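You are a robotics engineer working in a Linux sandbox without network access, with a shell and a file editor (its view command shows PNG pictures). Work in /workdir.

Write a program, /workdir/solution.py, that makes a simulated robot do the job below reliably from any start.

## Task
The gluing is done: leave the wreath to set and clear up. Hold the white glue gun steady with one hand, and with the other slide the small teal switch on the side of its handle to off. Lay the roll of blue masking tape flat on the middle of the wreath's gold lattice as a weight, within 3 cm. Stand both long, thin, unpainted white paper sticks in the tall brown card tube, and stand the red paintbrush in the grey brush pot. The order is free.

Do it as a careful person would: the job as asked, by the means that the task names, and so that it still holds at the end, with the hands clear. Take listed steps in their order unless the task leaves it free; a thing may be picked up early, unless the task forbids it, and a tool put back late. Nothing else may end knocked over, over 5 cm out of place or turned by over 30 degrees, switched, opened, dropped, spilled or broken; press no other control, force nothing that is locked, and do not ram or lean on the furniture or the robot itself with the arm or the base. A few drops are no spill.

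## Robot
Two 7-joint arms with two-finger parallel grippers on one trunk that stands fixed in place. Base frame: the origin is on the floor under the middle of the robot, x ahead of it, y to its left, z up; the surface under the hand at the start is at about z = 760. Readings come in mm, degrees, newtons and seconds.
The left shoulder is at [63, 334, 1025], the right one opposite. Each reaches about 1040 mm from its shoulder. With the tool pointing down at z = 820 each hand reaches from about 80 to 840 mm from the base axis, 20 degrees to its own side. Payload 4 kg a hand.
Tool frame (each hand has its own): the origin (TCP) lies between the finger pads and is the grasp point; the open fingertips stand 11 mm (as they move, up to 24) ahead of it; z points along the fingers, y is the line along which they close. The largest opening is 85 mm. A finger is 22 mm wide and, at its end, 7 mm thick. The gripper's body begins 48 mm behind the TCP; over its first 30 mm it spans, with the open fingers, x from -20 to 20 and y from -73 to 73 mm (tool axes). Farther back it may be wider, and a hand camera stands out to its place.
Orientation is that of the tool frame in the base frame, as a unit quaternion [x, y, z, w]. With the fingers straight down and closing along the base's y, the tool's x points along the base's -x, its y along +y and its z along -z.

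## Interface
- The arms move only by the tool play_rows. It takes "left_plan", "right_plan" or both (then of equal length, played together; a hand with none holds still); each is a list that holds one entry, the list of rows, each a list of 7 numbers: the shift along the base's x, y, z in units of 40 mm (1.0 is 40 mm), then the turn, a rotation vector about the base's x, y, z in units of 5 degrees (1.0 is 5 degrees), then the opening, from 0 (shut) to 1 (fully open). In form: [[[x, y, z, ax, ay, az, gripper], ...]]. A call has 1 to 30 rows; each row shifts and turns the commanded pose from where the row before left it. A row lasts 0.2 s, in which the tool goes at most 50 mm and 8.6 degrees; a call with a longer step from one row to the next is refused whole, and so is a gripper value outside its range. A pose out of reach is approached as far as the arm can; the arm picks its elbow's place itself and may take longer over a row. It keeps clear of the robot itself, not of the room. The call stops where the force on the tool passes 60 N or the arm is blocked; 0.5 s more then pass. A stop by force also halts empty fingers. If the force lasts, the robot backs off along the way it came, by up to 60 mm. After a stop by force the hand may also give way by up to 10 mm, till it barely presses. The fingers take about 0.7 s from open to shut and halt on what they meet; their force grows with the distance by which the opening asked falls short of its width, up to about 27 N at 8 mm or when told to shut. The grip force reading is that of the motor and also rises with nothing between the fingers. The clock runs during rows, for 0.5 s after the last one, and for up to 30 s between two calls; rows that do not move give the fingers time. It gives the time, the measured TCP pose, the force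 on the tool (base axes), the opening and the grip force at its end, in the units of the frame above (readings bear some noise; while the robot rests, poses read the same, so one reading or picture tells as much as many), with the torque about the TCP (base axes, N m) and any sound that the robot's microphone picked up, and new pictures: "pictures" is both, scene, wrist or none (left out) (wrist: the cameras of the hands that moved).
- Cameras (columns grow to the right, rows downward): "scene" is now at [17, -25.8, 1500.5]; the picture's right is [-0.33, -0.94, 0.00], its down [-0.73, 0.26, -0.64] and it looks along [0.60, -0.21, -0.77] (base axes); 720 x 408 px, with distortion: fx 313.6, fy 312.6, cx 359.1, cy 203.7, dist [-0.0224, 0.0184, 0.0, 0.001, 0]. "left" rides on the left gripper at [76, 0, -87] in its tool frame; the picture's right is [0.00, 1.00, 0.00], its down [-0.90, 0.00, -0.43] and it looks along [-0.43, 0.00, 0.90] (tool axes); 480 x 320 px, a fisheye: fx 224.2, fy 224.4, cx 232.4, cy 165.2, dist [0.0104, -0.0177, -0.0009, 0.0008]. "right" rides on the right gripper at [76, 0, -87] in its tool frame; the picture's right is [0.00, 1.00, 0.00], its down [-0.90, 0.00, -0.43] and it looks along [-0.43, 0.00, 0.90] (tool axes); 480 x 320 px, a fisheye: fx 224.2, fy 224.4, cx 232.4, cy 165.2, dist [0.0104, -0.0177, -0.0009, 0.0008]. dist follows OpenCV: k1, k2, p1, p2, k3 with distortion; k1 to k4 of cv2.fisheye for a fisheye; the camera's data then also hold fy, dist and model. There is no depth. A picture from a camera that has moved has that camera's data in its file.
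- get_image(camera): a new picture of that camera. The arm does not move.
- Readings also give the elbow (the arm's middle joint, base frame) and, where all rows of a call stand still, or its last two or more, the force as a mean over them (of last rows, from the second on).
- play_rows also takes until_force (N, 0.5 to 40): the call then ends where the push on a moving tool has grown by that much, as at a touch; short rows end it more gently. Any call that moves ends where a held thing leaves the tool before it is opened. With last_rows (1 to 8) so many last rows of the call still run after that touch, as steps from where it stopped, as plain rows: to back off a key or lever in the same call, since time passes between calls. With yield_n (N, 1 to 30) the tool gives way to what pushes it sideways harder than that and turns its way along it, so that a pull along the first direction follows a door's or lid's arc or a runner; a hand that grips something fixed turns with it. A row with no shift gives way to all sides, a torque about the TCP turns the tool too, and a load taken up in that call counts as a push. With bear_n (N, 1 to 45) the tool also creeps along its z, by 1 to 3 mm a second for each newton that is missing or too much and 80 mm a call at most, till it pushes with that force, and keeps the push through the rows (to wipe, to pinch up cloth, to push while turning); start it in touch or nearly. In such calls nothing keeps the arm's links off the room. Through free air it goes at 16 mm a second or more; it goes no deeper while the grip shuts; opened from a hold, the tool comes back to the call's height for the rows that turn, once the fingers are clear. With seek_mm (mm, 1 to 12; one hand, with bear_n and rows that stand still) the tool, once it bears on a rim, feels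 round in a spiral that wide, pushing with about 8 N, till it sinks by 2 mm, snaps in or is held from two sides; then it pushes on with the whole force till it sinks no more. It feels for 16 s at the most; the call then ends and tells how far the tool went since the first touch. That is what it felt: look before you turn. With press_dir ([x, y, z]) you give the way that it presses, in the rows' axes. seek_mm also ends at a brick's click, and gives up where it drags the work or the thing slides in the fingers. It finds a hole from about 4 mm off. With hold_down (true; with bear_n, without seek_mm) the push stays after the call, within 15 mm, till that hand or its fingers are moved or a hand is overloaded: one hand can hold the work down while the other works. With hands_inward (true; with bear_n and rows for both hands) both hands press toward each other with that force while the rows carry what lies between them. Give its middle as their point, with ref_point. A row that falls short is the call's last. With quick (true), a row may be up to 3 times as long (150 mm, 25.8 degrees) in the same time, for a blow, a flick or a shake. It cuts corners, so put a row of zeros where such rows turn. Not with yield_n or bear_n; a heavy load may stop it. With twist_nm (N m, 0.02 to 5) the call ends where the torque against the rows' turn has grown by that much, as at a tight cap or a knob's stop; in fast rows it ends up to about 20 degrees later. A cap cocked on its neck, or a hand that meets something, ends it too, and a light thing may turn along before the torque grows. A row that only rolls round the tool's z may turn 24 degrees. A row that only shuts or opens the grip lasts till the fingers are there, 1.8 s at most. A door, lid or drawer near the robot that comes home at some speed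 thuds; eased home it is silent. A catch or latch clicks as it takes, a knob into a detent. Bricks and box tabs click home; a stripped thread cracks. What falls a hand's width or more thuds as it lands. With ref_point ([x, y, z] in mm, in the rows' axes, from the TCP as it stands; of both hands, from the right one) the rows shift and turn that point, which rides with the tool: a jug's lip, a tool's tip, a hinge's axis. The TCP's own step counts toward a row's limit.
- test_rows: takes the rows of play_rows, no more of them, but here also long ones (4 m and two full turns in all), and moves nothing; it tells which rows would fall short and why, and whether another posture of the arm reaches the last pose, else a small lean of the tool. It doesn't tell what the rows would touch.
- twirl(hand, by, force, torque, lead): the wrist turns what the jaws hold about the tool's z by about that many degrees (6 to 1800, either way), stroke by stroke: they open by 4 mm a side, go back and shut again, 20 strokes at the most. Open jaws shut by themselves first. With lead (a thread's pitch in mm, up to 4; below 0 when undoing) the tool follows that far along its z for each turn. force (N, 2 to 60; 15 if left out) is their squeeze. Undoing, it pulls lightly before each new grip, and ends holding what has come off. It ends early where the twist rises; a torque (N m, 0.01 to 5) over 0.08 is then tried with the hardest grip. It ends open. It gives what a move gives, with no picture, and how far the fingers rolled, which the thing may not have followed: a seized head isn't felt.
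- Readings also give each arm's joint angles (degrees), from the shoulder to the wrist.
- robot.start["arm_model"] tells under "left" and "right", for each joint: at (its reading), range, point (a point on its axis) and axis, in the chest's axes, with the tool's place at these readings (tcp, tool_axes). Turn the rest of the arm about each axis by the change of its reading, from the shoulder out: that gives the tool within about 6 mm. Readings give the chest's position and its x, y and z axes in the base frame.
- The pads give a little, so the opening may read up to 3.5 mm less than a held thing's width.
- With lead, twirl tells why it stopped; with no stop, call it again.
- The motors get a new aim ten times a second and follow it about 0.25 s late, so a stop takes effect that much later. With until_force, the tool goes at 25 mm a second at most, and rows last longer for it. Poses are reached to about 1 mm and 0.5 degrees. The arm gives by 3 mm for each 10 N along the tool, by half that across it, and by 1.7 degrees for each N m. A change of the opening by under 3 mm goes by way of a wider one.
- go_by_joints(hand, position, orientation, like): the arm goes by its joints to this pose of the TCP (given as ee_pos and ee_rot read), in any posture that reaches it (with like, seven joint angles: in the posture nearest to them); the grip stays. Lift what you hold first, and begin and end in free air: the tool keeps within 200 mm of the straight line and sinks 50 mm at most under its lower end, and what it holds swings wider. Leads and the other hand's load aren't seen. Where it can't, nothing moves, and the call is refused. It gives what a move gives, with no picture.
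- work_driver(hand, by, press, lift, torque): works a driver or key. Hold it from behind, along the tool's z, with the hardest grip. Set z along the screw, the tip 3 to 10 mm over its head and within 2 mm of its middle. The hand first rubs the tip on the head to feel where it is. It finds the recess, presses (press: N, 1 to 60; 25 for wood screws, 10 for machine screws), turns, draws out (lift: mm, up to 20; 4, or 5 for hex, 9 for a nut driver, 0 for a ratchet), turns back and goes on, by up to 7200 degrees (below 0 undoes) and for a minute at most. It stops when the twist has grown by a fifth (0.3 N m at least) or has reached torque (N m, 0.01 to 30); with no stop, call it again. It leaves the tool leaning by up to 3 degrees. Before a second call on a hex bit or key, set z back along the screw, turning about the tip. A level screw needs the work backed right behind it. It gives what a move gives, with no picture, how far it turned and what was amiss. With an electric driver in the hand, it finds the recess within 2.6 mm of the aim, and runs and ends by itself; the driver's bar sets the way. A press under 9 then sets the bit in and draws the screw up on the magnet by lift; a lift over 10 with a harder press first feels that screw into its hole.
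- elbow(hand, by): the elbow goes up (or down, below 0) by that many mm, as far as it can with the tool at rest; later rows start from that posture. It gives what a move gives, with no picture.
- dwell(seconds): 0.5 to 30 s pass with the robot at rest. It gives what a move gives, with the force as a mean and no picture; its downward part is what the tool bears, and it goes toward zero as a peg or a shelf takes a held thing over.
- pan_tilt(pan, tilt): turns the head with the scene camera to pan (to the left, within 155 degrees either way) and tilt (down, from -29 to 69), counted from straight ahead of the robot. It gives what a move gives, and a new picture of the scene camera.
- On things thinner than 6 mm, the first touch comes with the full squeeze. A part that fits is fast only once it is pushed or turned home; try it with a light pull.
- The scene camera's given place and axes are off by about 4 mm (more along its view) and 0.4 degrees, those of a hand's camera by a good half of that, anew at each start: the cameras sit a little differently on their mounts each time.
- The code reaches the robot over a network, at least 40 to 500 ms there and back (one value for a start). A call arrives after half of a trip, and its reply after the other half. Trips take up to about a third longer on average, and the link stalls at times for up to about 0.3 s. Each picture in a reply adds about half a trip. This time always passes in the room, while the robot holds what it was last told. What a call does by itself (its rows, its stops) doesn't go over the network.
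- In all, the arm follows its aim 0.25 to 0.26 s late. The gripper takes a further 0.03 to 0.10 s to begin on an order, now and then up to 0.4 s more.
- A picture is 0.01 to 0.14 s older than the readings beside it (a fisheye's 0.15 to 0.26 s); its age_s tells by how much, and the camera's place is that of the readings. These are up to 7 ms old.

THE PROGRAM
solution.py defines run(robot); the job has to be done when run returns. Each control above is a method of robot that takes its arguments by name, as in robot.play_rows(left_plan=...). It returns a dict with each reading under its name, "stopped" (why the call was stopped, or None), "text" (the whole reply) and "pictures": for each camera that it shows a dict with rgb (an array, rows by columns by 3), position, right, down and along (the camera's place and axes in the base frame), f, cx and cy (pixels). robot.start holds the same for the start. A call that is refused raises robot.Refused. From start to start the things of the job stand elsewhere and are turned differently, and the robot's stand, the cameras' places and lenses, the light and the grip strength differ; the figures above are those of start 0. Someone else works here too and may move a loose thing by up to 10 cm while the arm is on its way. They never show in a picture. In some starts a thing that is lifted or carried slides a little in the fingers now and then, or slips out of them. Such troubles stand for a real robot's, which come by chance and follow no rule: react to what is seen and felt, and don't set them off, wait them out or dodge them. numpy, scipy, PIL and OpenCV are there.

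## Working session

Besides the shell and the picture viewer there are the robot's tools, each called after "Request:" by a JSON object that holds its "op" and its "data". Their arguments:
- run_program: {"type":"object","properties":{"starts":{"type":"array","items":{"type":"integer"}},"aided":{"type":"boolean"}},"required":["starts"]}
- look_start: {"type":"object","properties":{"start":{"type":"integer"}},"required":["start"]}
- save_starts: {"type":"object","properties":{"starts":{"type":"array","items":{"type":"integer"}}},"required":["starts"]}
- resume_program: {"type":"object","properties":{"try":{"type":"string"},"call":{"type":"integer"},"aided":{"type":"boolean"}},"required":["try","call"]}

Start 0 reads:
time: 0.0
left_ee_pos: [361.8, 103.4, 1171.0]
left_ee_rot: [0.0, 1.0, 0.0, 0.0]
left_force: [0.6, 0.1, 0.6]
left_wrist_torque: [0.01, -0.05, 0.01]
left_gripper_width: 85.2
left_grasp_force: 0.1
left_joint angles: [35.1, 9.0, -2.0, 73.7, 0.3, 97.3, 143.0]
left_elbow: [116.8, 299.6, 1441.5]
right_ee_pos: [337.1, -166.8, 1171.1]
right_ee_rot: [0.0, 1.0, 0.0, 0.0]
right_force: [0.1, 0.1, 0.0]
right_wrist_torque: [0.04, -0.04, -0.01]
right_gripper_width: 85.2
right_grasp_force: 0.0
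right_joint angles: [19.5, 1.6, -11.2, 82.1, 0.3, 96.4, 149.4]
right_elbow: [71.2, -330.6, 1447.0]
chest position: [-0.1, 0.1, 1024.8]
chest axes: [[1.0, -0.0002, 0.0], [0.0002, 1.0, 0.0], [0.0, 0.0, 1.0]]
head pan, tilt: [-19.5, 50.4]
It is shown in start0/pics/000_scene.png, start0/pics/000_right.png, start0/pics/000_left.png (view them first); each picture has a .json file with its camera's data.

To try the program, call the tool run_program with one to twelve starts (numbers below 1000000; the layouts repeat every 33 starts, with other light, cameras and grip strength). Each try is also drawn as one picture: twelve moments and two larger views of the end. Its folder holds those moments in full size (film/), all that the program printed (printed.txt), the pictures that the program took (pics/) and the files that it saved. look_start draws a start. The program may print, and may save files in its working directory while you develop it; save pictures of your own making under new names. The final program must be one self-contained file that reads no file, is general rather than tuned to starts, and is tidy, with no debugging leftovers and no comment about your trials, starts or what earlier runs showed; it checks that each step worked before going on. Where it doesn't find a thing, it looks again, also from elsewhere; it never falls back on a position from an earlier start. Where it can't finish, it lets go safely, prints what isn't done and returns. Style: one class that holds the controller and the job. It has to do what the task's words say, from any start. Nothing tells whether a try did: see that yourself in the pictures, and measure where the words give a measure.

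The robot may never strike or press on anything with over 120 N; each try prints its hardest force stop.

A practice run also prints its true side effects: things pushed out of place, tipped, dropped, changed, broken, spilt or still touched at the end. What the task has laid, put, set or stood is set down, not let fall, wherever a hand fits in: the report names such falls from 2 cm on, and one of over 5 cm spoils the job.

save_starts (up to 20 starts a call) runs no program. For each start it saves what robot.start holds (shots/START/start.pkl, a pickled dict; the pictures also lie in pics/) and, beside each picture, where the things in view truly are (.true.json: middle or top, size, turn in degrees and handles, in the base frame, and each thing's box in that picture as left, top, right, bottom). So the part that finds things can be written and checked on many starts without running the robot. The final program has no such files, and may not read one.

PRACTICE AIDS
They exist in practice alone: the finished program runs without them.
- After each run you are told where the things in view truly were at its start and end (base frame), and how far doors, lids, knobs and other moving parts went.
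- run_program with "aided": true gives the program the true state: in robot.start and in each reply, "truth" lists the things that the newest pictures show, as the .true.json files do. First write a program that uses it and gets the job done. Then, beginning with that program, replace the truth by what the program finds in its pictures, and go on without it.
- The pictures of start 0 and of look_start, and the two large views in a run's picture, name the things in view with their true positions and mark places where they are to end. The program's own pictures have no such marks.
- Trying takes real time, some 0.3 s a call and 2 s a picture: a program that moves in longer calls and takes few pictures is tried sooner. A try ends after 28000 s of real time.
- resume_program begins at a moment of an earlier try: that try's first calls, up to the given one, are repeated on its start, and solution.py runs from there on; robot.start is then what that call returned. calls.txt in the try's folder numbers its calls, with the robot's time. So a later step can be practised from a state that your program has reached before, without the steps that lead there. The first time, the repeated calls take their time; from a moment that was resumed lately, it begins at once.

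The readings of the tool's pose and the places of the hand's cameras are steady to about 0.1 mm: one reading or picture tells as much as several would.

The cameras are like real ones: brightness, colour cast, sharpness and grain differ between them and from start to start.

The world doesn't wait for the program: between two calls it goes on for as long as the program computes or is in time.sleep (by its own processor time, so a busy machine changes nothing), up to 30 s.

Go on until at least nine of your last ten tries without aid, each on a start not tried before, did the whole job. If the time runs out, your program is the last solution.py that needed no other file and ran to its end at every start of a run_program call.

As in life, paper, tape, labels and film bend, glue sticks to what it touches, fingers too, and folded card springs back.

```bash
cd /workdir; ls -laR . | head -50; cat start0/pics/*.json; nproc; free -g; python3 -V; pip list 2>/dev/null
```

```text
.:
total 16
drwxr-xr-x  4 agent agent 4096 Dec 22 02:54 .
drwxr-xr-x 22 root  root  4096 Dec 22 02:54 ..
drwxr-xr-x  2 agent agent 4096 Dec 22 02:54 pics
drwxr-xr-x  3 agent agent 4096 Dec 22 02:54 start0

./pics:
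total 8
drwxr-xr-x 2 agent agent 4096 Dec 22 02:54 .
drwxr-xr-x 4 agent agent 4096 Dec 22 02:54 ..

./start0:
total 12
drwxr-xr-x 3 agent agent 4096 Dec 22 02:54 .
drwxr-xr-x 4 agent agent 4096 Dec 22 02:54 ..
drwxr-xr-x 2 agent agent 4096 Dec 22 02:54 pics

./start0/pics:
total 820
drwxr-xr-x 2 agent agent   4096 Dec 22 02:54 .
drwxr-xr-x 3 agent agent   4096 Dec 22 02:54 ..
-rw-r--r-- 1 agent agent    269 Jan  1  1970 000_left.json
-rw-r--r-- 1 agent agent 207279 Jan  1  1970 000_left.png
-rw-r--r-- 1 agent agent    269 Jan  1  1970 000_right.json
-rw-r--r-- 1 agent agent 208981 Jan  1  1970 000_right.png
-rw-r--r-- 1 agent agent    268 Jan  1  1970 000_scene.json
-rw-r--r-- 1 agent agent 393536 Jan  1  1970 000_scene.png
{"position": [286.2, 104.1, 1258.0], "right": [-0.0006, 1.0, 0.0019], "down": [0.903, -0.0002, 0.4297], "along": [0.4297, 0.0019, -0.903], "f": 224.2, "cx": 232.4, "cy": 165.2, "fy": 224.4, "dist": [0.0104, -0.0177, -0.0009, 0.0008], "model": "fisheye", "age_s": 0.248}{"position": [261.1, -166.6, 1258.3], "right": [-0.0008, 1.0, 0.0016], "down": [0.903, 0.0001, 0.4296], "along": [0.4296, 0.0018, -0.903], "f": 224.2, "cx": 232.4, "cy": 165.2, "fy": 224.4, "dist": [0.0104, -0.0177, -0.0009, 0.0008], "model": "fisheye", "age_s": 0.212}{"position": [17.0, -25.8, 1500.5], "right": [-0.3333, -0.9428, 0.0], "down": [-0.7259, 0.2566, -0.6381], "along": [0.6016, -0.2127, -0.77], "f": 313.6, "cx": 359.1, "cy": 203.7, "fy": 312.6, "dist": [-0.0224, 0.0184, 0.0, 0.001, 0], "model": "radial", "age_s": 0.117}2
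               total        used        free      shared  buff/cache   available
Mem:               3           0           3           0           0           3
Swap:              0           0           0
Python 3.13.15
```

View /workdir/start0/pics/000_scene.png

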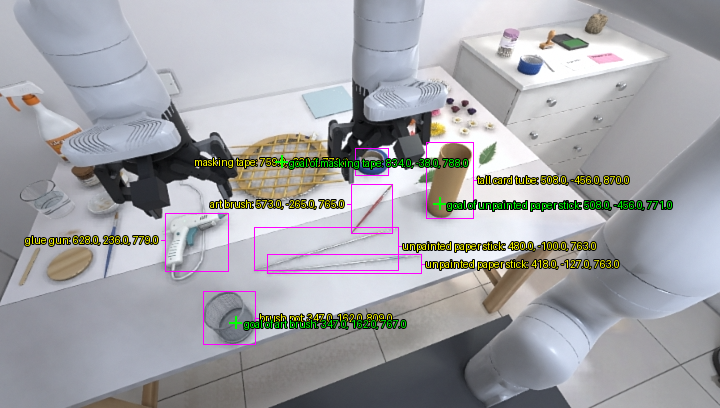

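View /workdir/start0/pics/000_right.png

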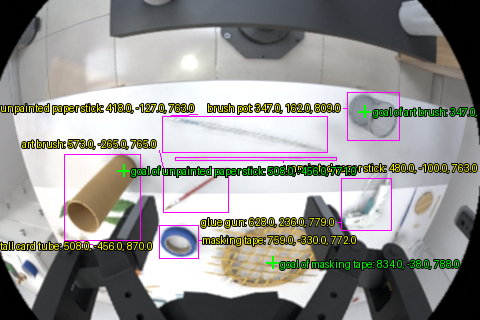

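View /workdir/start0/pics/000_left.png

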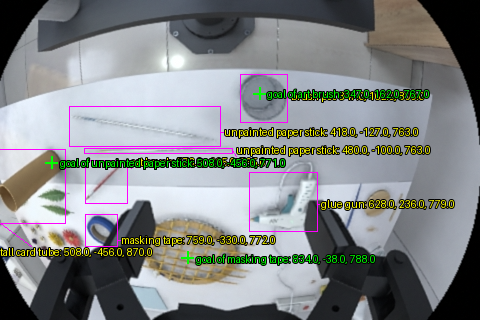

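Request:
{"op": "save_starts", "data": {"starts": [0,1,2,3,4,5,6,7,8,9,10,11,12,13,14,15,16,17,18,19]}}

```text
shots/0: start.pkl, pics/000_scene.true.json, pics/000_right.true.json, pics/000_left.true.json
shots/1: start.pkl, pics/000_scene.true.json, pics/000_right.true.json, pics/000_left.true.json
shots/2: start.pkl, pics/000_scene.true.json, pics/000_right.true.json, pics/000_left.true.json
shots/3: start.pkl, pics/000_scene.true.json, pics/000_right.true.json, pics/000_left.true.json
shots/4: start.pkl, pics/000_scene.true.json, pics/000_right.true.json, pics/000_left.true.json
shots/5: start.pkl, pics/000_scene.true.json, pics/000_right.true.json, pics/000_left.true.json
shots/6: start.pkl, pics/000_scene.true.json, pics/000_right.true.json, pics/000_left.true.json
shots/7: start.pkl, pics/000_scene.true.json, pics/000_right.true.json, pics/000_left.true.json
shots/8: start.pkl, pics/000_scene.true.json, pics/000_right.true.json, pics/000_left.true.json
shots/9: start.pkl, pics/000_scene.true.json, pics/000_right.true.json, pics/000_left.true.json
shots/10: start.pkl, pics/000_scene.true.json, pics/000_right.true.json, pics/000_left.true.json
shots/11: start.pkl, pics/000_scene.true.json, pics/000_right.true.json, pics/000_left.true.json
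shots/12: start.pkl, pics/000_scene.true.json, pics/000_right.true.json, pics/000_left.true.json
shots/13: start.pkl, pics/000_scene.true.json, pics/000_right.true.json, pics/000_left.true.json
shots/14: start.pkl, pics/000_scene.true.json, pics/000_right.true.json, pics/000_left.true.json
shots/15: start.pkl, pics/000_scene.true.json, pics/000_right.true.json, pics/000_left.true.json
shots/16: start.pkl, pics/000_scene.true.json, pics/000_right.true.json, pics/000_left.true.json
shots/17: start.pkl, pics/000_scene.true.json, pics/000_right.true.json, pics/000_left.true.json
shots/18: start.pkl, pics/000_scene.true.json, pics/000_right.true.json, pics/000_left.true.json
shots/19: start.pkl, pics/000_scene.true.json, pics/000_right.true.json, pics/000_left.true.json
```

```bash
cd /workdir; ls shots/0 shots/0/pics; cat shots/0/pics/000_scene.true.json; echo; python3 -c "
import pickle,numpy as np
s=pickle.load(open('shots/0/start.pkl','rb'))
for k,v in s.items():
    if k=='pictures':
        for c,p in v.items():
            print(c,{a:(b if a!='rgb' else b.shape) for a,b in p.items()})
    else: print(k,':',v)
"; python3 -c "
import numpy,scipy,cv2,PIL;print(numpy.__version__,scipy.__version__,cv2.__version__,PIL.__version__)"; python3 -c "import matplotlib" ; python3 -c "import torch"; python3 -c "import sklearn"; which gcc g++ cc
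```

```text
shots/0:
pics
start.pkl

shots/0/pics:
000_left.json
000_left.png
000_left.true.json
000_right.json
000_right.png
000_right.true.json
000_scene.json
000_scene.png
000_scene.true.json
{"time_s": 0.0, "things": [{"name": "glue gun", "centre": [628.0, 236.0, 779.0], "size": [173.0, 32.0, 174.0], "yaw": -89.0, "tilt": 88, "foot_top_z": [756.0, 801.0], "handles": [[612.0, 293.0, 775.0]], "box": [165, 213, 228, 271]}, {"name": "masking tape", "centre": [759.0, -330.0, 772.0], "size": [112.0, 112.0, 25.0], "yaw": 86.0, "tilt": 0, "foot_top_z": [760.0, 785.0], "box": [355, 148, 388, 175]}, {"name": "lattice", "top": [834.0, -38.0, 788.0], "size": [300.0, 300.0], "yaw": -90.0}, {"name": "unpainted paper stick", "centre": [418.0, -127.0, 763.0], "size": [408.0, 7.0, 6.0], "yaw": 78.0, "tilt": 0, "foot_top_z": [760.0, 766.0], "box": [267, 254, 421, 273]}, {"name": "tall card tube", "centre": [508.0, -456.0, 870.0], "size": [80.0, 80.0, 220.0], "yaw": -165.0, "tilt": 0, "foot_top_z": [760.0, 980.0], "box": [426, 142, 473, 218]}, {"name": "unpainted paper stick", "centre": [480.0, -100.0, 763.0], "size": [408.0, 7.0, 6.0], "yaw": -90.0, "tilt": 0, "foot_top_z": [760.0, 766.0], "box": [254, 227, 398, 270]}, {"name": "art brush", "centre": [573.0, -265.0, 765.0], "size": [225.0, 9.0, 10.0], "yaw": -54.0, "tilt": 0, "foot_top_z": [760.0, 770.0], "box": [351, 184, 392, 233]}, {"name": "brush pot", "centre": [347.0, 162.0, 809.0], "size": [80.0, 80.0, 98.0], "yaw": 179.0, "tilt": 0, "foot_top_z": [760.0, 858.0], "box": [203, 291, 255, 344]}]}
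stopped : None
text : time: 0.0
left_ee_pos: [361.8, 103.4, 1171.0]
left_ee_rot: [0.0, 1.0, 0.0, 0.0]
left_force: [0.6, 0.1, 0.6]
left_wrist_torque: [0.01, -0.05, 0.01]
left_gripper_width: 85.2
left_grasp_force: 0.1
left_joint angles: [35.1, 9.0, -2.0, 73.7, 0.3, 97.3, 143.0]
left_elbow: [116.8, 299.6, 1441.5]
right_ee_pos: [337.1, -166.8, 1171.1]
right_ee_rot: [0.0, 1.0, 0.0, 0.0]
right_force: [0.1, 0.1, 0.0]
right_wrist_torque: [0.04, -0.04, -0.01]
right_gripper_width: 85.2
right_grasp_force: 0.0
right_joint angles: [19.5, 1.6, -11.2, 82.1, 0.3, 96.4, 149.4]
right_elbow: [71.2, -330.6, 1447.0]
chest position: [-0.1, 0.1, 1024.8]
chest axes: [[1.0, -0.0002, 0.0], [0.0002, 1.0, 0.0], [0.0, 0.0, 1.0]]
head pan, tilt: [-19.5, 50.4]
time : 0.0
left_ee_pos : [361.8, 103.4, 1171.0]
left_ee_rot : [0.0, 1.0, 0.0, 0.0]
left_force : [0.6, 0.1, 0.6]
left_wrist_torque : [0.01, -0.05, 0.01]
left_gripper_width : 85.2
left_grasp_force : 0.1
left_joint angles : [35.1, 9.0, -2.0, 73.7, 0.3, 97.3, 143.0]
left_elbow : [116.8, 299.6, 1441.5]
right_ee_pos : [337.1, -166.8, 1171.1]
right_ee_rot : [0.0, 1.0, 0.0, 0.0]
right_force : [0.1, 0.1, 0.0]
right_wrist_torque : [0.04, -0.04, -0.01]
right_gripper_width : 85.2
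right_grasp_force : 0.0
right_joint angles : [19.5, 1.6, -11.2, 82.1, 0.3, 96.4, 149.4]
right_elbow : [71.2, -330.6, 1447.0]
chest position : [-0.1, 0.1, 1024.8]
chest axes : [[1.0, -0.0002, 0.0], [0.0002, 1.0, 0.0], [0.0, 0.0, 1.0]]
head pan, tilt : [-19.5, 50.4]
scene {'position': array([  17. ,  -25.8, 1500.5]), 'right': array([-0.3333, -0.9428,  0.    ]), 'down': array([-0.7259,  0.2566, -0.6381]), 'along': array([ 0.6016, -0.2127, -0.77  ]), 'f': 313.6, 'cx': 359.1, 'cy': 203.7, 'fy': 312.6, 'dist': array([-0.0224,  0.0184,  0.    ,  0.001 ,  0.    ]), 'model': 'radial', 'age_s': 0.117, 'rgb': (408, 720, 3)}
right {'position': array([ 261.1, -166.6, 1258.3]), 'right': array([-8.0e-04,  1.0e+00,  1.6e-03]), 'down': array([9.030e-01, 1.000e-04, 4.296e-01]), 'along': array([ 0.4296,  0.0018, -0.903 ]), 'f': 224.2, 'cx': 232.4, 'cy': 165.2, 'fy': 224.4, 'dist': array([ 0.0104, -0.0177, -0.0009,  0.0008]), 'model': 'fisheye', 'age_s': 0.212, 'rgb': (320, 480, 3)}
left {'position': array([ 286.2,  104.1, 1258. ]), 'right': array([-6.0e-04,  1.0e+00,  1.9e-03]), 'down': array([ 9.030e-01, -2.000e-04,  4.297e-01]), 'along': array([ 0.4297,  0.0019, -0.903 ]), 'f': 224.2, 'cx': 232.4, 'cy': 165.2, 'fy': 224.4, 'dist': array([ 0.0104, -0.0177, -0.0009,  0.0008]), 'model': 'fisheye', 'age_s': 0.248, 'rgb': (320, 480, 3)}
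arm_model : {'left': {'at': [35.07, 9.0, -2.02, 73.69, 0.32, 97.31, 142.99], 'range': [[-175.0, 175.0], [-126.0, 126.0], [-175.0, 175.0], [2.0, 145.0], [-175.0, 175.0], [-117.0, 117.0], [-175.0, 175.0]], 'point': [[60.0, 330.0, -128.4], [63.1, 334.4, 0.0], [93.7, 320.7, 207.8], [116.8, 296.7, 415.6], [278.0, 167.1, 442.2], [361.8, 103.7, 455.7], [361.7, 103.6, 288.2]], 'axis': [[0.0, 0.0, -1.0], [0.5745, 0.8185, 0.0], [0.1281, -0.0899, 0.9877], [0.6027, 0.798, -0.0055], [0.7919, -0.5972, 0.1273], [0.6021, 0.7984, 0.0], [0.0, 0.0, -1.0]], 'slides': [False, False, False, False, False, False, False], 'tcp': [361.7, 103.6, 146.2], 'tool_axes': [[-1.0, 0.0002, 0.0], [0.0002, 1.0, 0.0], [0.0, 0.0, -1.0]]}, 'right': {'at': [19.46, 1.58, -11.16, 82.05, 0.31, 96.4, 149.4], 'range': [[-175.0, 175.0], [-126.0, 126.0], [-175.0, 175.0], [2.0, 145.0], [-175.0, 175.0], [-117.0, 117.0], [-175.0, 175.0]], 'point': [[60.0, -330.0, -128.4], [61.8, -335.1, 0.0], [69.4, -339.1, 210.3], [71.6, -331.7, 420.6], [246.7, -220.8, 443.9], [337.2, -167.1, 455.7], [337.1, -167.0, 288.2]], 'axis': [[0.0, 0.0, 1.0], [-0.3332, 0.9429, 0.0], [-0.026, -0.0092, -0.9996], [-0.5093, 0.8606, 0.0053], [-0.8555, -0.5056, -0.1114], [-0.5088, 0.8609, 0.0], [0.0001, 0.0, 1.0]], 'slides': [False, False, False, False, False, False, False], 'tcp': [337.1, -167.0, 146.2], 'tool_axes': [[-1.0, 0.0003, 0.0001], [0.0003, 1.0, 0.0], [-0.0001, 0.0, -1.0]]}}
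2.3.5 1.16.1 4.12.0 12.3.0Traceback (most recent call last):
  File "<string>", line 1, in <module>
    import matplotlib
ModuleNotFoundError: No module named 'matplotlib'
Traceback (most recent call last):
  File "<string>", line 1, in <module>
    import torch
ModuleNotFoundError: No module named 'torch'
Traceback (most recent call last):
  File "<string>", line 1, in <module>
    import sklearn
ModuleNotFoundError: No module named 'sklearn'
which: no gcc in (/usr/local/sbin:/usr/local/bin:/usr/sbin:/usr/bin:/sbin:/bin)
which: no g++ in (/usr/local/sbin:/usr/local/bin:/usr/sbin:/usr/bin:/sbin:/bin)
which: no cc in (/usr/local/sbin:/usr/local/bin:/usr/sbin:/usr/bin:/sbin:/bin)
```

Request:
{"op": "save_starts", "data": {"starts": [20,21,22,23,24,25,26,27,28,29,30,31,32]}}

```text
shots/20: start.pkl, pics/000_scene.true.json, pics/000_right.true.json, pics/000_left.true.json
shots/21: start.pkl, pics/000_scene.true.json, pics/000_right.true.json, pics/000_left.true.json
shots/22: start.pkl, pics/000_scene.true.json, pics/000_right.true.json, pics/000_left.true.json
shots/23: start.pkl, pics/000_scene.true.json, pics/000_right.true.json, pics/000_left.true.json
shots/24: start.pkl, pics/000_scene.true.json, pics/000_right.true.json, pics/000_left.true.json
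shots/25: start.pkl, pics/000_scene.true.json, pics/000_right.true.json, pics/000_left.true.json
shots/26: start.pkl, pics/000_scene.true.json, pics/000_right.true.json, pics/000_left.true.json
shots/27: start.pkl, pics/000_scene.true.json, pics/000_right.true.json, pics/000_left.true.json
shots/28: start.pkl, pics/000_scene.true.json, pics/000_right.true.json, pics/000_left.true.json
shots/29: start.pkl, pics/000_scene.true.json, pics/000_right.true.json, pics/000_left.true.json
shots/30: start.pkl, pics/000_scene.true.json, pics/000_right.true.json, pics/000_left.true.json
shots/31: start.pkl, pics/000_scene.true.json, pics/000_right.true.json, pics/000_left.true.json
shots/32: start.pkl, pics/000_scene.true.json, pics/000_right.true.json, pics/000_left.true.json
```

```bash
cd /workdir; cat > tr.py <<'E'
import json,pickle,glob
for s in range(33):
    try: st=pickle.load(open(f'shots/{s}/start.pkl','rb'))
    except: continue
    th={}
    for c in ['scene','left','right']:
        for t in json.load(open(f'shots/{s}/pics/000_{c}.true.json'))['things']:
            th[(t['name'],tuple(t.get('centre',t.get('top'))))]=t
    print(s,st['left_ee_pos'],st['right_ee_pos'],st['head pan, tilt'],st['chest position'])
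    for k in sorted(th):
        t=th[k]; print('    ',k[0],k[1],t['size'],t['yaw'],t.get('tilt'),t.get('foot_top_z'),t.get('handles',''))
E
python3 tr.py | head -130
```

```text
0 [361.8, 103.4, 1171.0] [337.1, -166.8, 1171.1] [-19.5, 50.4] [-0.1, 0.1, 1024.8]
     art brush (573.0, -265.0, 765.0) [225.0, 9.0, 10.0] -54.0 0 [760.0, 770.0] 
     brush pot (347.0, 162.0, 809.0) [80.0, 80.0, 98.0] 179.0 0 [760.0, 858.0] 
     glue gun (628.0, 236.0, 779.0) [173.0, 32.0, 174.0] -89.0 88 [756.0, 801.0] [[612.0, 293.0, 775.0]]
     lattice (834.0, -38.0, 788.0) [300.0, 300.0] -90.0 None None 
     masking tape (759.0, -330.0, 772.0) [112.0, 112.0, 25.0] 86.0 0 [760.0, 785.0] 
     tall card tube (508.0, -456.0, 870.0) [80.0, 80.0, 220.0] -165.0 0 [760.0, 980.0] 
     unpainted paper stick (418.0, -127.0, 763.0) [408.0, 7.0, 6.0] 78.0 0 [760.0, 766.0] 
     unpainted paper stick (480.0, -100.0, 763.0) [408.0, 7.0, 6.0] -90.0 0 [760.0, 766.0] 
1 [321.3, 195.9, 1192.9] [369.9, -67.8, 1203.6] [12.2, 50.9] [0.1, -0.0, 1024.8]
     art brush (545.0, -177.0, 765.0) [225.0, 9.0, 10.0] 87.0 0 [760.0, 770.0] 
     brush pot (398.0, 404.0, 809.0) [80.0, 80.0, 98.0] 115.0 0 [760.0, 858.0] 
     glue gun (578.0, 336.0, 779.0) [173.0, 32.0, 174.0] -89.0 88 [756.0, 801.0] [[562.0, 393.0, 775.0]]
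     lattice (784.0, 62.0, 788.0) [300.0, 300.0] -90.0 None None 
     masking tape (676.0, -259.0, 772.0) [112.0, 112.0, 25.0] 175.0 0 [760.0, 785.0] 
     tall card tube (368.0, -278.0, 870.0) [80.0, 80.0, 220.0] 107.0 0 [760.0, 980.0] 
     unpainted paper stick (263.0, 50.0, 763.0) [408.0, 7.0, 6.0] 87.0 0 [760.0, 766.0] 
     unpainted paper stick (405.0, 137.0, 763.0) [408.0, 7.0, 6.0] 104.0 0 [760.0, 766.0] 
2 [303.1, 222.8, 1254.3] [356.4, -120.1, 1193.6] [5.2, 57.2] [0.1, 0.1, 1024.8]
     art brush (593.0, 87.0, 765.0) [225.0, 9.0, 10.0] -89.0 0 [760.0, 770.0] 
     brush pot (442.0, 505.0, 809.0) [80.0, 80.0, 98.0] 169.0 0 [760.0, 858.0] 
     glue gun (678.0, 336.0, 779.0) [173.0, 32.0, 174.0] -89.0 88 [756.0, 801.0] [[662.0, 393.0, 775.0]]
     lattice (884.0, 62.0, 788.0) [300.0, 300.0] -90.0 None None 
     masking tape (880.0, -294.0, 772.0) [112.0, 112.0, 25.0] 166.0 0 [760.0, 785.0] 
     tall card tube (479.0, -391.0, 870.0) [80.0, 80.0, 220.0] 61.0 0 [760.0, 980.0] 
     unpainted paper stick (459.0, -60.0, 763.0) [408.0, 7.0, 6.0] -76.0 0 [760.0, 766.0] 
     unpainted paper stick (530.0, 0.0, 763.0) [408.0, 7.0, 6.0] -90.0 0 [760.0, 766.0] 
3 [339.8, 161.0, 1171.1] [357.6, -116.6, 1171.0] [2.8, 49.3] [0.1, 0.0, 1024.8]
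     art brush (543.0, -107.0, 765.0) [225.0, 9.0, 10.0] 101.0 0 [760.0, 770.0] 
     brush pot (365.0, 355.0, 809.0) [80.0, 80.0, 98.0] -50.0 0 [760.0, 858.0] 
     glue gun (628.0, 236.0, 779.0) [173.0, 32.0, 174.0] -89.0 88 [756.0, 801.0] [[612.0, 293.0, 775.0]]
     lattice (834.0, -38.0, 788.0) [300.0, 300.0] -90.0 None None 
     masking tape (875.0, -367.0, 772.0) [112.0, 112.0, 25.0] 160.0 0 [760.0, 785.0] 
     tall card tube (562.0, -290.0, 870.0) [80.0, 80.0, 220.0] 114.0 0 [760.0, 980.0] 
     unpainted paper stick (391.0, -175.0, 763.0) [408.0, 7.0, 6.0] 110.0 0 [760.0, 766.0] 
     unpainted paper stick (480.0, -99.0, 763.0) [408.0, 7.0, 6.0] -90.0 0 [760.0, 766.0] 
4 [393.5, 237.9, 1171.1] [357.6, -116.6, 1170.9] [-16.3, 62.4] [-0.0, 0.1, 1024.8]
     art brush (537.0, -37.0, 765.0) [225.0, 9.0, 10.0] 122.0 0 [760.0, 770.0] 
     brush pot (307.0, 275.0, 809.0) [80.0, 80.0, 98.0] 69.0 0 [760.0, 858.0] 
     glue gun (578.0, 286.0, 779.0) [173.0, 32.0, 174.0] -89.0 88 [756.0, 801.0] [[562.0, 343.0, 775.0]]Traceback (most recent call last):
  File "/workdir/tr.py", line 11, in <module>
    t=th[k]; print('    ',k[0],k[1],t['size'],t['yaw'],t.get('tilt'),t.get('foot_top_z'),t.get('handles',''))
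                                    ~^^^^^^^^
KeyError: 'size'
```

```bash
cd /workdir; cat > tr.py <<'E'
import json,pickle,glob
def things(s):
    th={}
    for c in ['scene','left','right']:
        for t in json.load(open(f'shots/{s}/pics/000_{c}.true.json'))['things']:
            k=(t['name'],tuple(t.get('centre',t.get('top',[0]))))
            if k not in th or len(t)>len(th[k]): th[k]=t
    return th
if __name__=='__main__':
  for s in range(33):
    th=things(s)
    o=[]
    for k in sorted(th):
        t=th[k]; o.append('%s(%d,%d|%s)'%(k[0].split()[-1][:5],k[1][0],k[1][1],int(t.get('yaw',999))))
    print(s,' '.join(o))
  print(things(4))
  import collections
  d=collections.defaultdict(set)
  for s in range(33):
    for k,t in things(s).items(): d[k[0]].add((str(t.get('size')),str(t.get('foot_top_z')),t.get('tilt')))
  for k in d: print(k,d[k])
E
python3 tr.py
```

```text
0 brush(573,-265|-54) pot(347,162|179) gun(628,236|-89) latti(834,-38|-90) tape(759,-330|86) tube(508,-456|-165) stick(418,-127|78) stick(480,-100|-90)
1 brush(545,-177|87) pot(398,404|115) gun(578,336|-89) latti(784,62|-90) tape(676,-259|175) tube(368,-278|107) stick(263,50|87) stick(405,137|104)
2 brush(593,87|-89) pot(442,505|169) gun(678,336|-89) latti(884,62|-90) tape(880,-294|166) tube(479,-391|61) stick(459,-60|-76) stick(530,0|-90)
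3 brush(543,-107|101) pot(365,355|-50) gun(628,236|-89) latti(834,-38|-90) tape(875,-367|160) tube(562,-290|114) stick(391,-175|110) stick(480,-99|-90)
4 brush(537,-37|122) pot(307,275|69) gun(578,286|-89) trigg(585,303|999) latti(784,12|-90) tape(766,-358|79) tube(389,-520|62) stick(291,-174|96) stick(397,86|87)
5 brush(569,16|124) pot(334,392|-154) gun(628,286|-89) latti(834,12|-90) tape(608,-291|83) tube(411,-360|-39) stick(356,0|94) stick(480,-50|-90)
6 brush(583,-110|-80) pot(338,40|-105) gun(628,236|-89) latti(834,-38|-90) tape(605,-338|68) tube(448,-396|-27) stick(425,-110|96) stick(484,84|-96)
7 brush(585,11|-120) pot(408,336|-127) gun(628,286|-89) latti(834,12|-90) tape(667,-288|-127) tube(353,-457|-135) stick(338,-70|81) stick(480,-50|-90)
8 brush(581,18|75) pot(439,479|153) gun(628,336|-89) latti(834,62|-90) tape(893,-272|63) tube(383,-452|119) stick(345,-51|-76) stick(505,-33|96)
9 brush(512,-174|-107) pot(377,281|-55) gun(578,236|-89) latti(784,-38|-90) tape(691,-335|154) tube(470,-509|-102) stick(314,-264|-97) stick(429,-84|98)
10 brush(534,-9|51) pot(353,501|-176) gun(578,336|-89) latti(784,62|-90) tape(681,-245|-31) tube(536,-180|73) stick(390,52|-95) stick(430,1|-90)
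11 brush(546,24|110) pot(406,185|-130) gun(578,236|-89) latti(784,-38|-90) tape(771,-406|111) tube(391,-517|-133) stick(300,-194|-104) stick(430,-100|-90)
12 brush(451,-96|92) pot(343,309|-70) gun(628,286|-89) latti(834,12|-90) tape(762,-281|-175) tube(514,-501|-36) stick(399,-244|86) stick(558,-96|-113)
13 brush(576,50|126) pot(426,548|43) gun(628,336|-89) latti(834,62|-90) tape(730,-247|107) tube(344,-358|-30) stick(392,104|80) stick(480,1|-90)
14 brush(571,-9|-111) pot(440,263|130) gun(628,236|-89) latti(834,-38|-90) tape(616,-330|-127) tube(393,-523|19) stick(351,-145|81) stick(450,-91|-92)
15 brush(636,-81|66) pot(506,454|-3) gun(678,236|-89) latti(884,-38|-90) tape(751,-360|179) tube(456,-549|91) stick(408,-223|-95) stick(545,53|-85)
16 brush(414,-125|82) pot(440,331|-112) gun(628,286|-89) latti(834,12|-90) tape(601,-288|-155) tube(553,-528|-113) stick(350,-58|-93) stick(500,-20|-89)
17 brush(538,15|127) pot(355,331|-19) gun(578,286|-89) trigg(585,303|999) latti(784,12|-90) tape(688,-287|-177) tube(435,-331|150) stick(300,-79|-91) stick(389,14|72)
18 brush(540,-7|-102) pot(466,383|1) gun(578,236|-89) latti(784,-38|-90) tape(757,-375|150) tube(337,-376|-124) stick(359,56|-94) stick(430,-99|-90)
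19 brush(584,-58|51) pot(517,463|163) gun(628,286|-89) latti(834,12|-90) tape(747,-307|61) tube(410,-482|93) stick(337,-129|-86) stick(480,-50|-90)
20 brush(604,-58|-70) pot(431,331|9) gun(678,236|-89) latti(884,-38|-90) tape(817,-362|66) tube(389,-496|-35) stick(451,-58|-107) stick(530,-99|-90)
21 brush(639,-167|123) pot(461,418|140) gun(678,236|-89) latti(884,-38|-90) tape(861,-394|-64) tube(623,-586|103) stick(397,54|95) stick(530,-100|-90)
22 brush(581,-43|60) pot(495,507|-37) gun(628,336|-89) latti(834,62|-90) tape(665,-236|-109) tube(536,-403|151) stick(344,-8|92) stick(436,-57|83)
23 brush(524,-70|95) pot(416,482|167) gun(628,286|-89) latti(834,12|-90) tape(822,-336|-161) tube(361,-359|164) stick(366,-91|65) stick(480,-50|-90)
24 brush(505,70|98) pot(432,355|-132) gun(628,286|-89) latti(834,12|-90) tape(723,-274|8) tube(558,-307|-163) stick(331,-48|84) stick(415,-66|-97)
25 brush(510,-50|-90) pot(327,314|102) gun(578,286|-89) trigg(585,303|999) latti(784,12|-90) tape(616,-271|4) tube(364,-325|162) stick(331,-2|-107) stick(459,-34|-92)
26 brush(318,30|-96) pot(348,350|-68) gun(578,286|-89) latti(784,12|-90) tape(865,-342|-130) tube(419,-431|26) stick(360,-50|-90) stick(445,-128|72)
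27 brush(592,-61|-79) pot(349,358|138) gun(628,236|-89) latti(834,-38|-90) tape(820,-382|58) tube(409,-526|-41) stick(351,-147|-88) stick(446,-169|-77)
28 brush(567,40|89) pot(398,554|-58) gun(628,336|-89) latti(834,62|-90) tape(871,-282|-135) tube(463,-359|126) stick(350,-133|98) stick(480,0|-90)
29 brush(589,-177|89) pot(380,314|28) gun(628,286|-89) latti(834,12|-90) tape(680,-300|-90) tube(330,-362|-171) stick(356,14|-69) stick(494,-63|-83)
30 brush(486,18|94) pot(404,470|-34) gun(628,286|-89) latti(834,12|-90) tape(843,-342|105) tube(513,-397|157) stick(370,-91|92) stick(441,20|-92)
31 brush(537,65|-100) pot(425,399|-155) gun(628,286|-89) latti(834,12|-90) tape(868,-335|-66) tube(421,-346|-15) stick(392,73|83) stick(480,-50|-90)
32 brush(500,-201|-83) pot(337,262|31) gun(578,286|-89) latti(784,12|-90) tape(805,-351|53) tube(365,-557|-139) stick(283,-136|101) stick(360,-50|-90)
{('glue gun', (578.0, 286.0, 779.0)): {'name': 'glue gun', 'centre': [578.0, 286.0, 779.0], 'size': [173.0, 32.0, 174.0], 'yaw': -89.0, 'tilt': 88, 'foot_top_z': [756.0, 801.0], 'handles': [[562.0, 343.0, 775.0]], 'box': [199, 159, 248, 207]}, ('masking tape', (766.0, -358.0, 772.0)): {'name': 'masking tape', 'centre': [766.0, -358.0, 772.0], 'size': [112.0, 112.0, 25.0], 'yaw': 79.0, 'tilt': 0, 'foot_top_z': [760.0, 785.0], 'box': [375, 91, 403, 116]}, ('lattice', (784.0, 12.0, 788.0)): {'name': 'lattice', 'top': [784.0, 12.0, 788.0], 'size': [300.0, 300.0], 'yaw': -90.0}, ('unpainted paper stick', (291.0, -174.0, 763.0)): {'name': 'unpainted paper stick', 'centre': [291.0, -174.0, 763.0], 'size': [408.0, 7.0, 6.0], 'yaw': 96.0, 'tilt': 0, 'foot_top_z': [760.0, 766.0], 'box': [320, 198, 441, 244]}, ('tall card tube', (389.0, -520.0, 870.0)): {'name': 'tall card tube', 'centre': [389.0, -520.0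, 870.0], 'size': [80.0, 80.0, 220.0], 'yaw': 62.0, 'tilt': 0, 'foot_top_z': [760.0, 980.0], 'box': [457, 112, 515, 180]}, ('unpainted paper stick', (397.0, 86.0, 763.0)): {'name': 'unpainted paper stick', 'centre': [397.0, 86.0, 763.0], 'size': [408.0, 7.0, 6.0], 'yaw': 87.0, 'tilt': 0, 'foot_top_z': [760.0, 766.0], 'box': [227, 199, 357, 226]}, ('art brush', (537.0, -37.0, 765.0)): {'name': 'art brush', 'centre': [537.0, -37.0, 765.0], 'size': [225.0, 9.0, 10.0], 'yaw': 122.0, 'tilt': 0, 'foot_top_z': [760.0, 770.0], 'box': [297, 149, 345, 188]}, ('brush pot', (307.0, 275.0, 809.0)): {'name': 'brush pot', 'centre': [307.0, 275.0, 809.0], 'size': [80.0, 80.0, 98.0], 'yaw': 69.0, 'tilt': 0, 'foot_top_z': [760.0, 858.0], 'box': [203, 230, 249, 269]}, ('glue gun trigger', (585.0, 303.0, 778.0)): {'name': 'glue gun trigger', 'centre': [585.0, 303.0, 778.0], 'handles': [[570.0, 301.0, 778.0]], 'moves': 'turns', 'axis': [0.03, -0.05, -1.0], 'pivot': [613.0, 294.0, 779.0], 'now': -0.0, 'shut_open': [0.0, 20.0], 'box': [215, 171, 224, 187]}}
glue gun {('[173.0, 32.0, 174.0]', '[756.0, 801.0]', 88)}
masking tape {('[112.0, 112.0, 25.0]', '[760.0, 785.0]', 0)}
lattice {('[300.0, 300.0]', 'None', None)}
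unpainted paper stick {('[408.0, 7.0, 6.0]', '[760.0, 766.0]', 0)}
tall card tube {('[80.0, 80.0, 220.0]', '[760.0, 980.0]', 0)}
art brush {('[225.0, 9.0, 10.0]', '[760.0, 770.0]', 0)}
brush pot {('[80.0, 80.0, 98.0]', '[760.0, 858.0]', 0)}
glue gun trigger {('None', 'None', None)}
```

```bash
cd /workdir; mkdir -p v; cat > mont.py <<'E'
import sys,cv2,numpy as np
def mont(files,out,cols=2,scale=1.0,labels=None):
    ims=[cv2.imread(f) if isinstance(f,str) else f for f in files]
    ims=[cv2.resize(i,None,fx=scale,fy=scale,interpolation=cv2.INTER_CUBIC if scale>1 else cv2.INTER_AREA) for i in ims]
    h=max(i.shape[0] for i in ims); w=max(i.shape[1] for i in ims)
    rows=(len(ims)+cols-1)//cols
    M=np.zeros((rows*h,cols*w,3),np.uint8)
    for k,i in enumerate(ims):
        r,c=divmod(k,cols); M[r*h:r*h+i.shape[0],c*w:c*w+i.shape[1]]=i
        if labels: cv2.putText(M,str(labels[k]),(c*w+4,r*h+16),0,0.55,(0,0,255),2)
    cv2.imwrite(out,M)
if __name__=='__main__':
    mont(sys.argv[4:],sys.argv[1],int(sys.argv[2]),float(sys.argv[3]))
E
python3 mont.py v/a.png 2 1 shots/{0,1,2,3,4,5}/pics/000_scene.png
```

```text
(no output)
```

View /workdir/v/a.png

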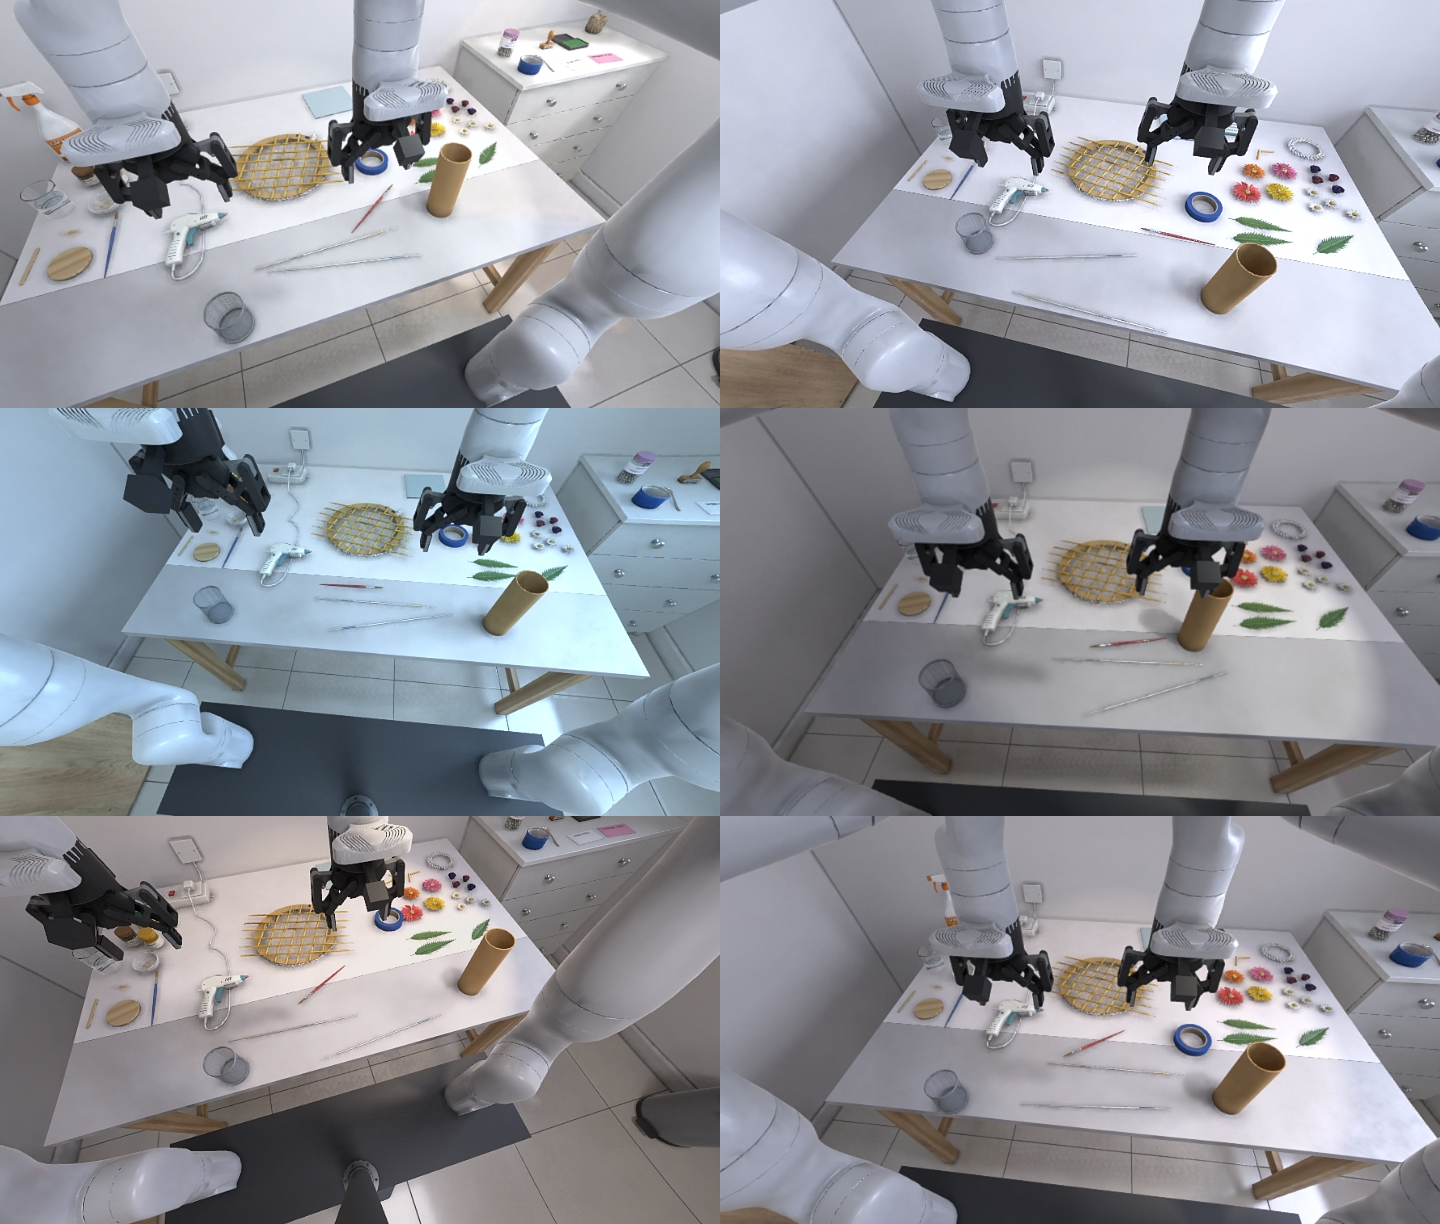

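```bash
cd /workdir; python3 -c "
import cv2,json
from mont import mont
ims=[]
for s in [0,1,4,17,25,10]:
    t=[t for t in json.load(open(f'shots/{s}/pics/000_scene.true.json'))['things'] if t['name']=='glue gun'][0]
    b=t['box'];cx,cy=(b[0]+b[2])//2,(b[1]+b[3])//2
    ims.append(cv2.imread(f'shots/{s}/pics/000_scene.png')[cy-45:cy+45,cx-45:cx+45])
mont(ims,'v/a.png',3,5)
"; grep -l switch shots/*/pics/*.true.json; cat shots/4/pics/000_left.true.json
```

```text
{"time_s": 0.0, "things": [{"name": "glue gun", "centre": [578.0, 286.0, 779.0], "size": [173.0, 32.0, 174.0], "yaw": -89.0, "tilt": 88, "foot_top_z": [756.0, 801.0], "handles": [[562.0, 343.0, 775.0]], "box": [217, 143, 288, 208]}, {"name": "masking tape", "centre": [766.0, -358.0, 772.0], "size": [112.0, 112.0, 25.0], "yaw": 79.0, "tilt": 0, "foot_top_z": [760.0, 785.0], "box": [52, 204, 81, 237]}, {"name": "lattice", "top": [784.0, 12.0, 788.0], "size": [300.0, 300.0], "yaw": -90.0}, {"name": "unpainted paper stick", "centre": [291.0, -174.0, 763.0], "size": [408.0, 7.0, 6.0], "yaw": 96.0, "tilt": 0, "foot_top_z": [760.0, 766.0], "box": [27, 51, 139, 95]}, {"name": "tall card tube", "centre": [389.0, -520.0, 870.0], "size": [80.0, 80.0, 220.0], "yaw": 62.0, "tilt": 0, "foot_top_z": [760.0, 980.0], "box": [-18, 108, 19, 151]}, {"name": "unpainted paper stick", "centre": [397.0, 86.0, 763.0], "size": [408.0, 7.0, 6.0], "yaw": 87.0, "tilt": 0, "foot_top_z": [760.0, 766.0], "box": [90, 97, 256, 116]}, {"name": "art brush", "centre": [537.0, -37.0, 765.0], "size": [225.0, 9.0, 10.0], "yaw": 122.0, "tilt": 0, "foot_top_z": [760.0, 770.0], "box": [103, 139, 156, 180]}, {"name": "brush pot", "centre": [307.0, 275.0, 809.0], "size": [80.0, 80.0, 98.0], "yaw": 69.0, "tilt": 0, "foot_top_z": [760.0, 858.0], "box": [229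, 38, 277, 85]}, {"name": "glue gun trigger", "centre": [585.0, 303.0, 778.0], "handles": [[570.0, 301.0, 778.0]], "moves": "turns", "axis": [0.03, -0.05, -1.0], "pivot": [613.0, 294.0, 779.0], "now": -0.0, "shut_open": [0.0, 20.0], "box": [252, 168, 264, 190]}]}
```

View /workdir/v/a.png

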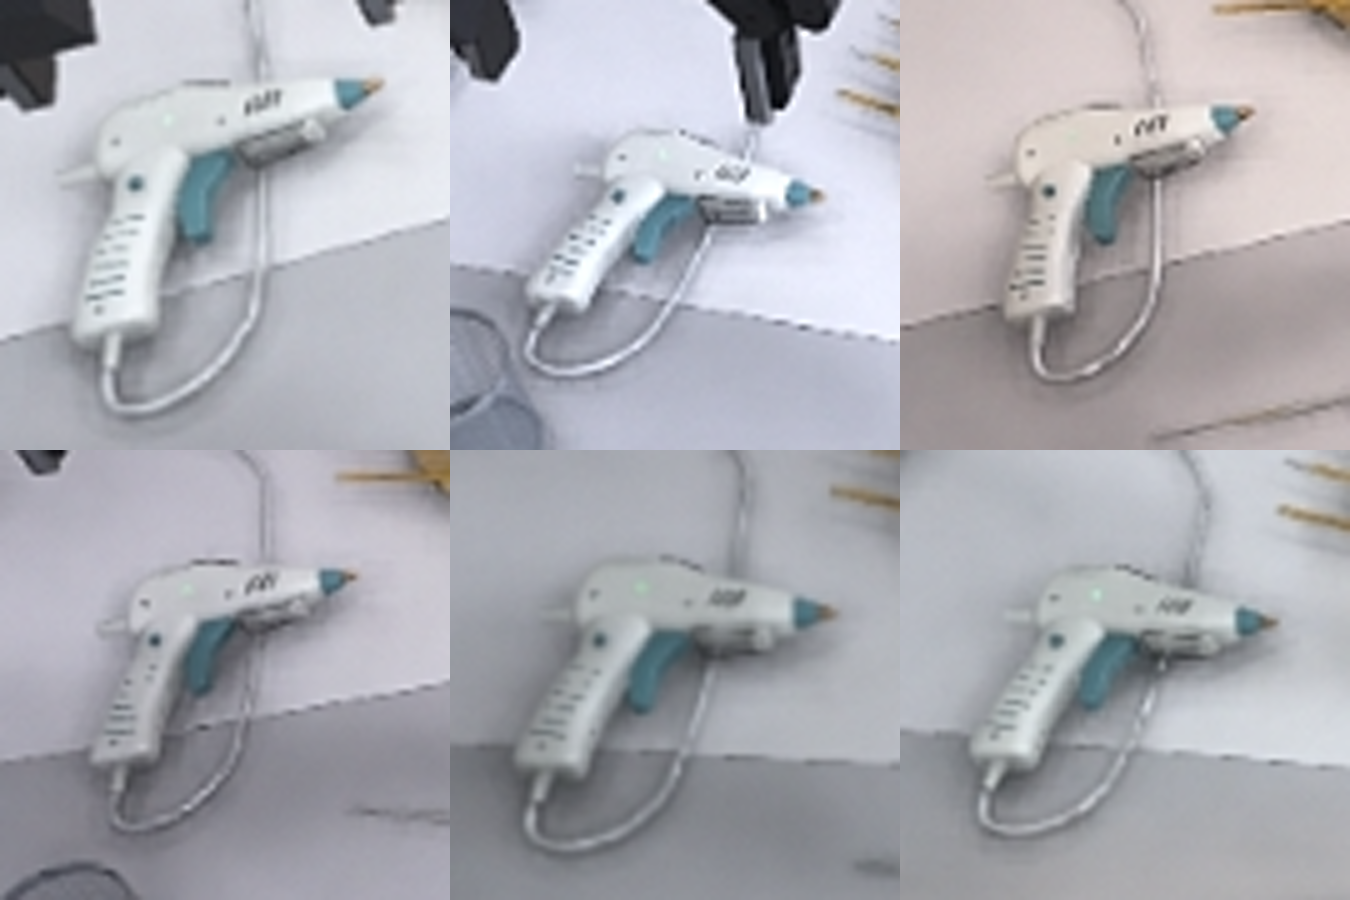

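```bash
cd /workdir; cat > base.py <<'E'
import numpy as np, cv2, pickle, json
from scipy.spatial.transform import Rotation as Rot

def down(yaw=0.0):
    return Rot.from_euler('z', yaw, degrees=True) * Rot.from_quat([0, 1, 0, 0])

class B:
    def __init__(s, robot):
        s.r = robot; s.st = dict(robot.start); s.grip = {h: min(1, s.st[h+'_gripper_width']/85) for h in ('left','right')}; s.n=0
    def upd(s, r):
        s.st.update(r); return r
    def pos(s, h): return np.array(s.st[h+'_ee_pos'], float)
    def rot(s, h): return Rot.from_quat(s.st[h+'_ee_rot'])
    def rows(s, h, p=None, R=None, g=None, step=45, astep=8, n=None):
        p0, R0 = s.pos(h), s.rot(h)
        d = np.zeros(3) if p is None else np.array(p, float) - p0
        w = np.zeros(3) if R is None else np.degrees((R * R0.inv()).as_rotvec())
        if g is not None: s.grip[h] = g
        n = n or max(1, int(np.ceil(max(np.linalg.norm(d)/step, np.linalg.norm(w)/astep))))
        return [[*(d/n/40), *(w/n/5), s.grip[h]]] * n
    def go(s, h, p=None, R=None, g=None, step=45, astep=8, **kw):
        rows = s.rows(h, p, R, g, step, astep)
        for i in range(0, len(rows), 30):
            r = s.upd(s.r.play_rows(**{h+'_plan': [[[float(v) for v in x] for x in rows[i:i+30]]]}, **kw))
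            if r['stopped']: print('STOP', r['stopped']); break
        print(h, 'to', None if p is None else np.round(p,1), 'at', s.pos(h), 'F', s.st[h+'_force'], 'w', s.st[h+'_gripper_width'], s.st[h+'_grasp_force'], 'J', s.st[h+'_joint angles'], 't', s.st['time'])
        return r
    def shot(s, c, name=None):
        r = s.r.get_image(camera=c); p = r['pictures'][c]
        s.n += 1
        pickle.dump((p, r.get('truth')), open('shot_%s.pkl' % (name or s.n), 'wb'))
        return p
    def look(s, h, target, dist, yaw=0, tilt=0):
        # hand camera at dist from target, looking straight down (tilt 0)
        R = Rot.from_euler('z', yaw, degrees=True) * Rot.from_euler('y', 25.45 - tilt, degrees=True) * down()
        along = R.apply([-0.43, 0, 0.903])
        p = np.array(target) - dist*along - R.apply([76, 0, -87])
        s.go(h, p, R)
E
cat > exp1.py <<'E'
def run(robot):
    b = B(robot)
    print([m for m in dir(robot) if not m.startswith('_')])
    T = {}
    print(json.dumps(robot.start['truth']))
    r = b.go('left', [450, 400, 1100]); print(r['text'])
    b.go('right', [400, -500, 1200])
    r = b.upd(robot.pan_tilt(pan=0, tilt=52)); print(r['text'])
    b.shot('scene', 'scene')
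    sw = [612, 300, 795]
    b.look('left', [628, 260, 790], 300); b.shot('left', 'gun300')
    b.look('left', [628, 260, 790], 190); r=b.shot('left', 'gun190')
    print(json.dumps(b.st['truth']))
    b.go('left', [612+20, 300, 840], down()); b.shot('left', 'gunclose')
    print(json.dumps(b.st['truth']))
    b.go('left', [612+20, 300, 840], down(90)); b.shot('left', 'gunclose90')
    b.go('left', [612+20, 300, 840], down(0))
    b.go('left', [612+20, 300, 840], down(-90)); b.shot('left', 'gunclose-90')
    b.go('left', [612+20, 300, 1000], down(0))
    b.look('left', [347, 162, 858], 200, tilt=25); b.shot('left', 'pot')
    b.go('left', [450, 400, 1100], down())
    b.go('right', [400, -200, 1150])
    b.look('right', [450, -110, 760], 350, tilt=25); b.shot('right', 'sticks')
    b.look('right', [573, -265, 760], 220, tilt=25); b.shot('right', 'brush')
    b.look('right', [759, -330, 760], 220, tilt=25); b.shot('right', 'tape')
    b.look('right', [834, -38, 788], 280, tilt=25); b.shot('right', 'lattice')
    b.go('right', [600, -200, 1100])
    b.look('right', [508, -456, 980], 200, tilt=25); b.shot('right', 'tube')
E
cat base.py exp1.py > solution.py
```

```text
(no output)
```

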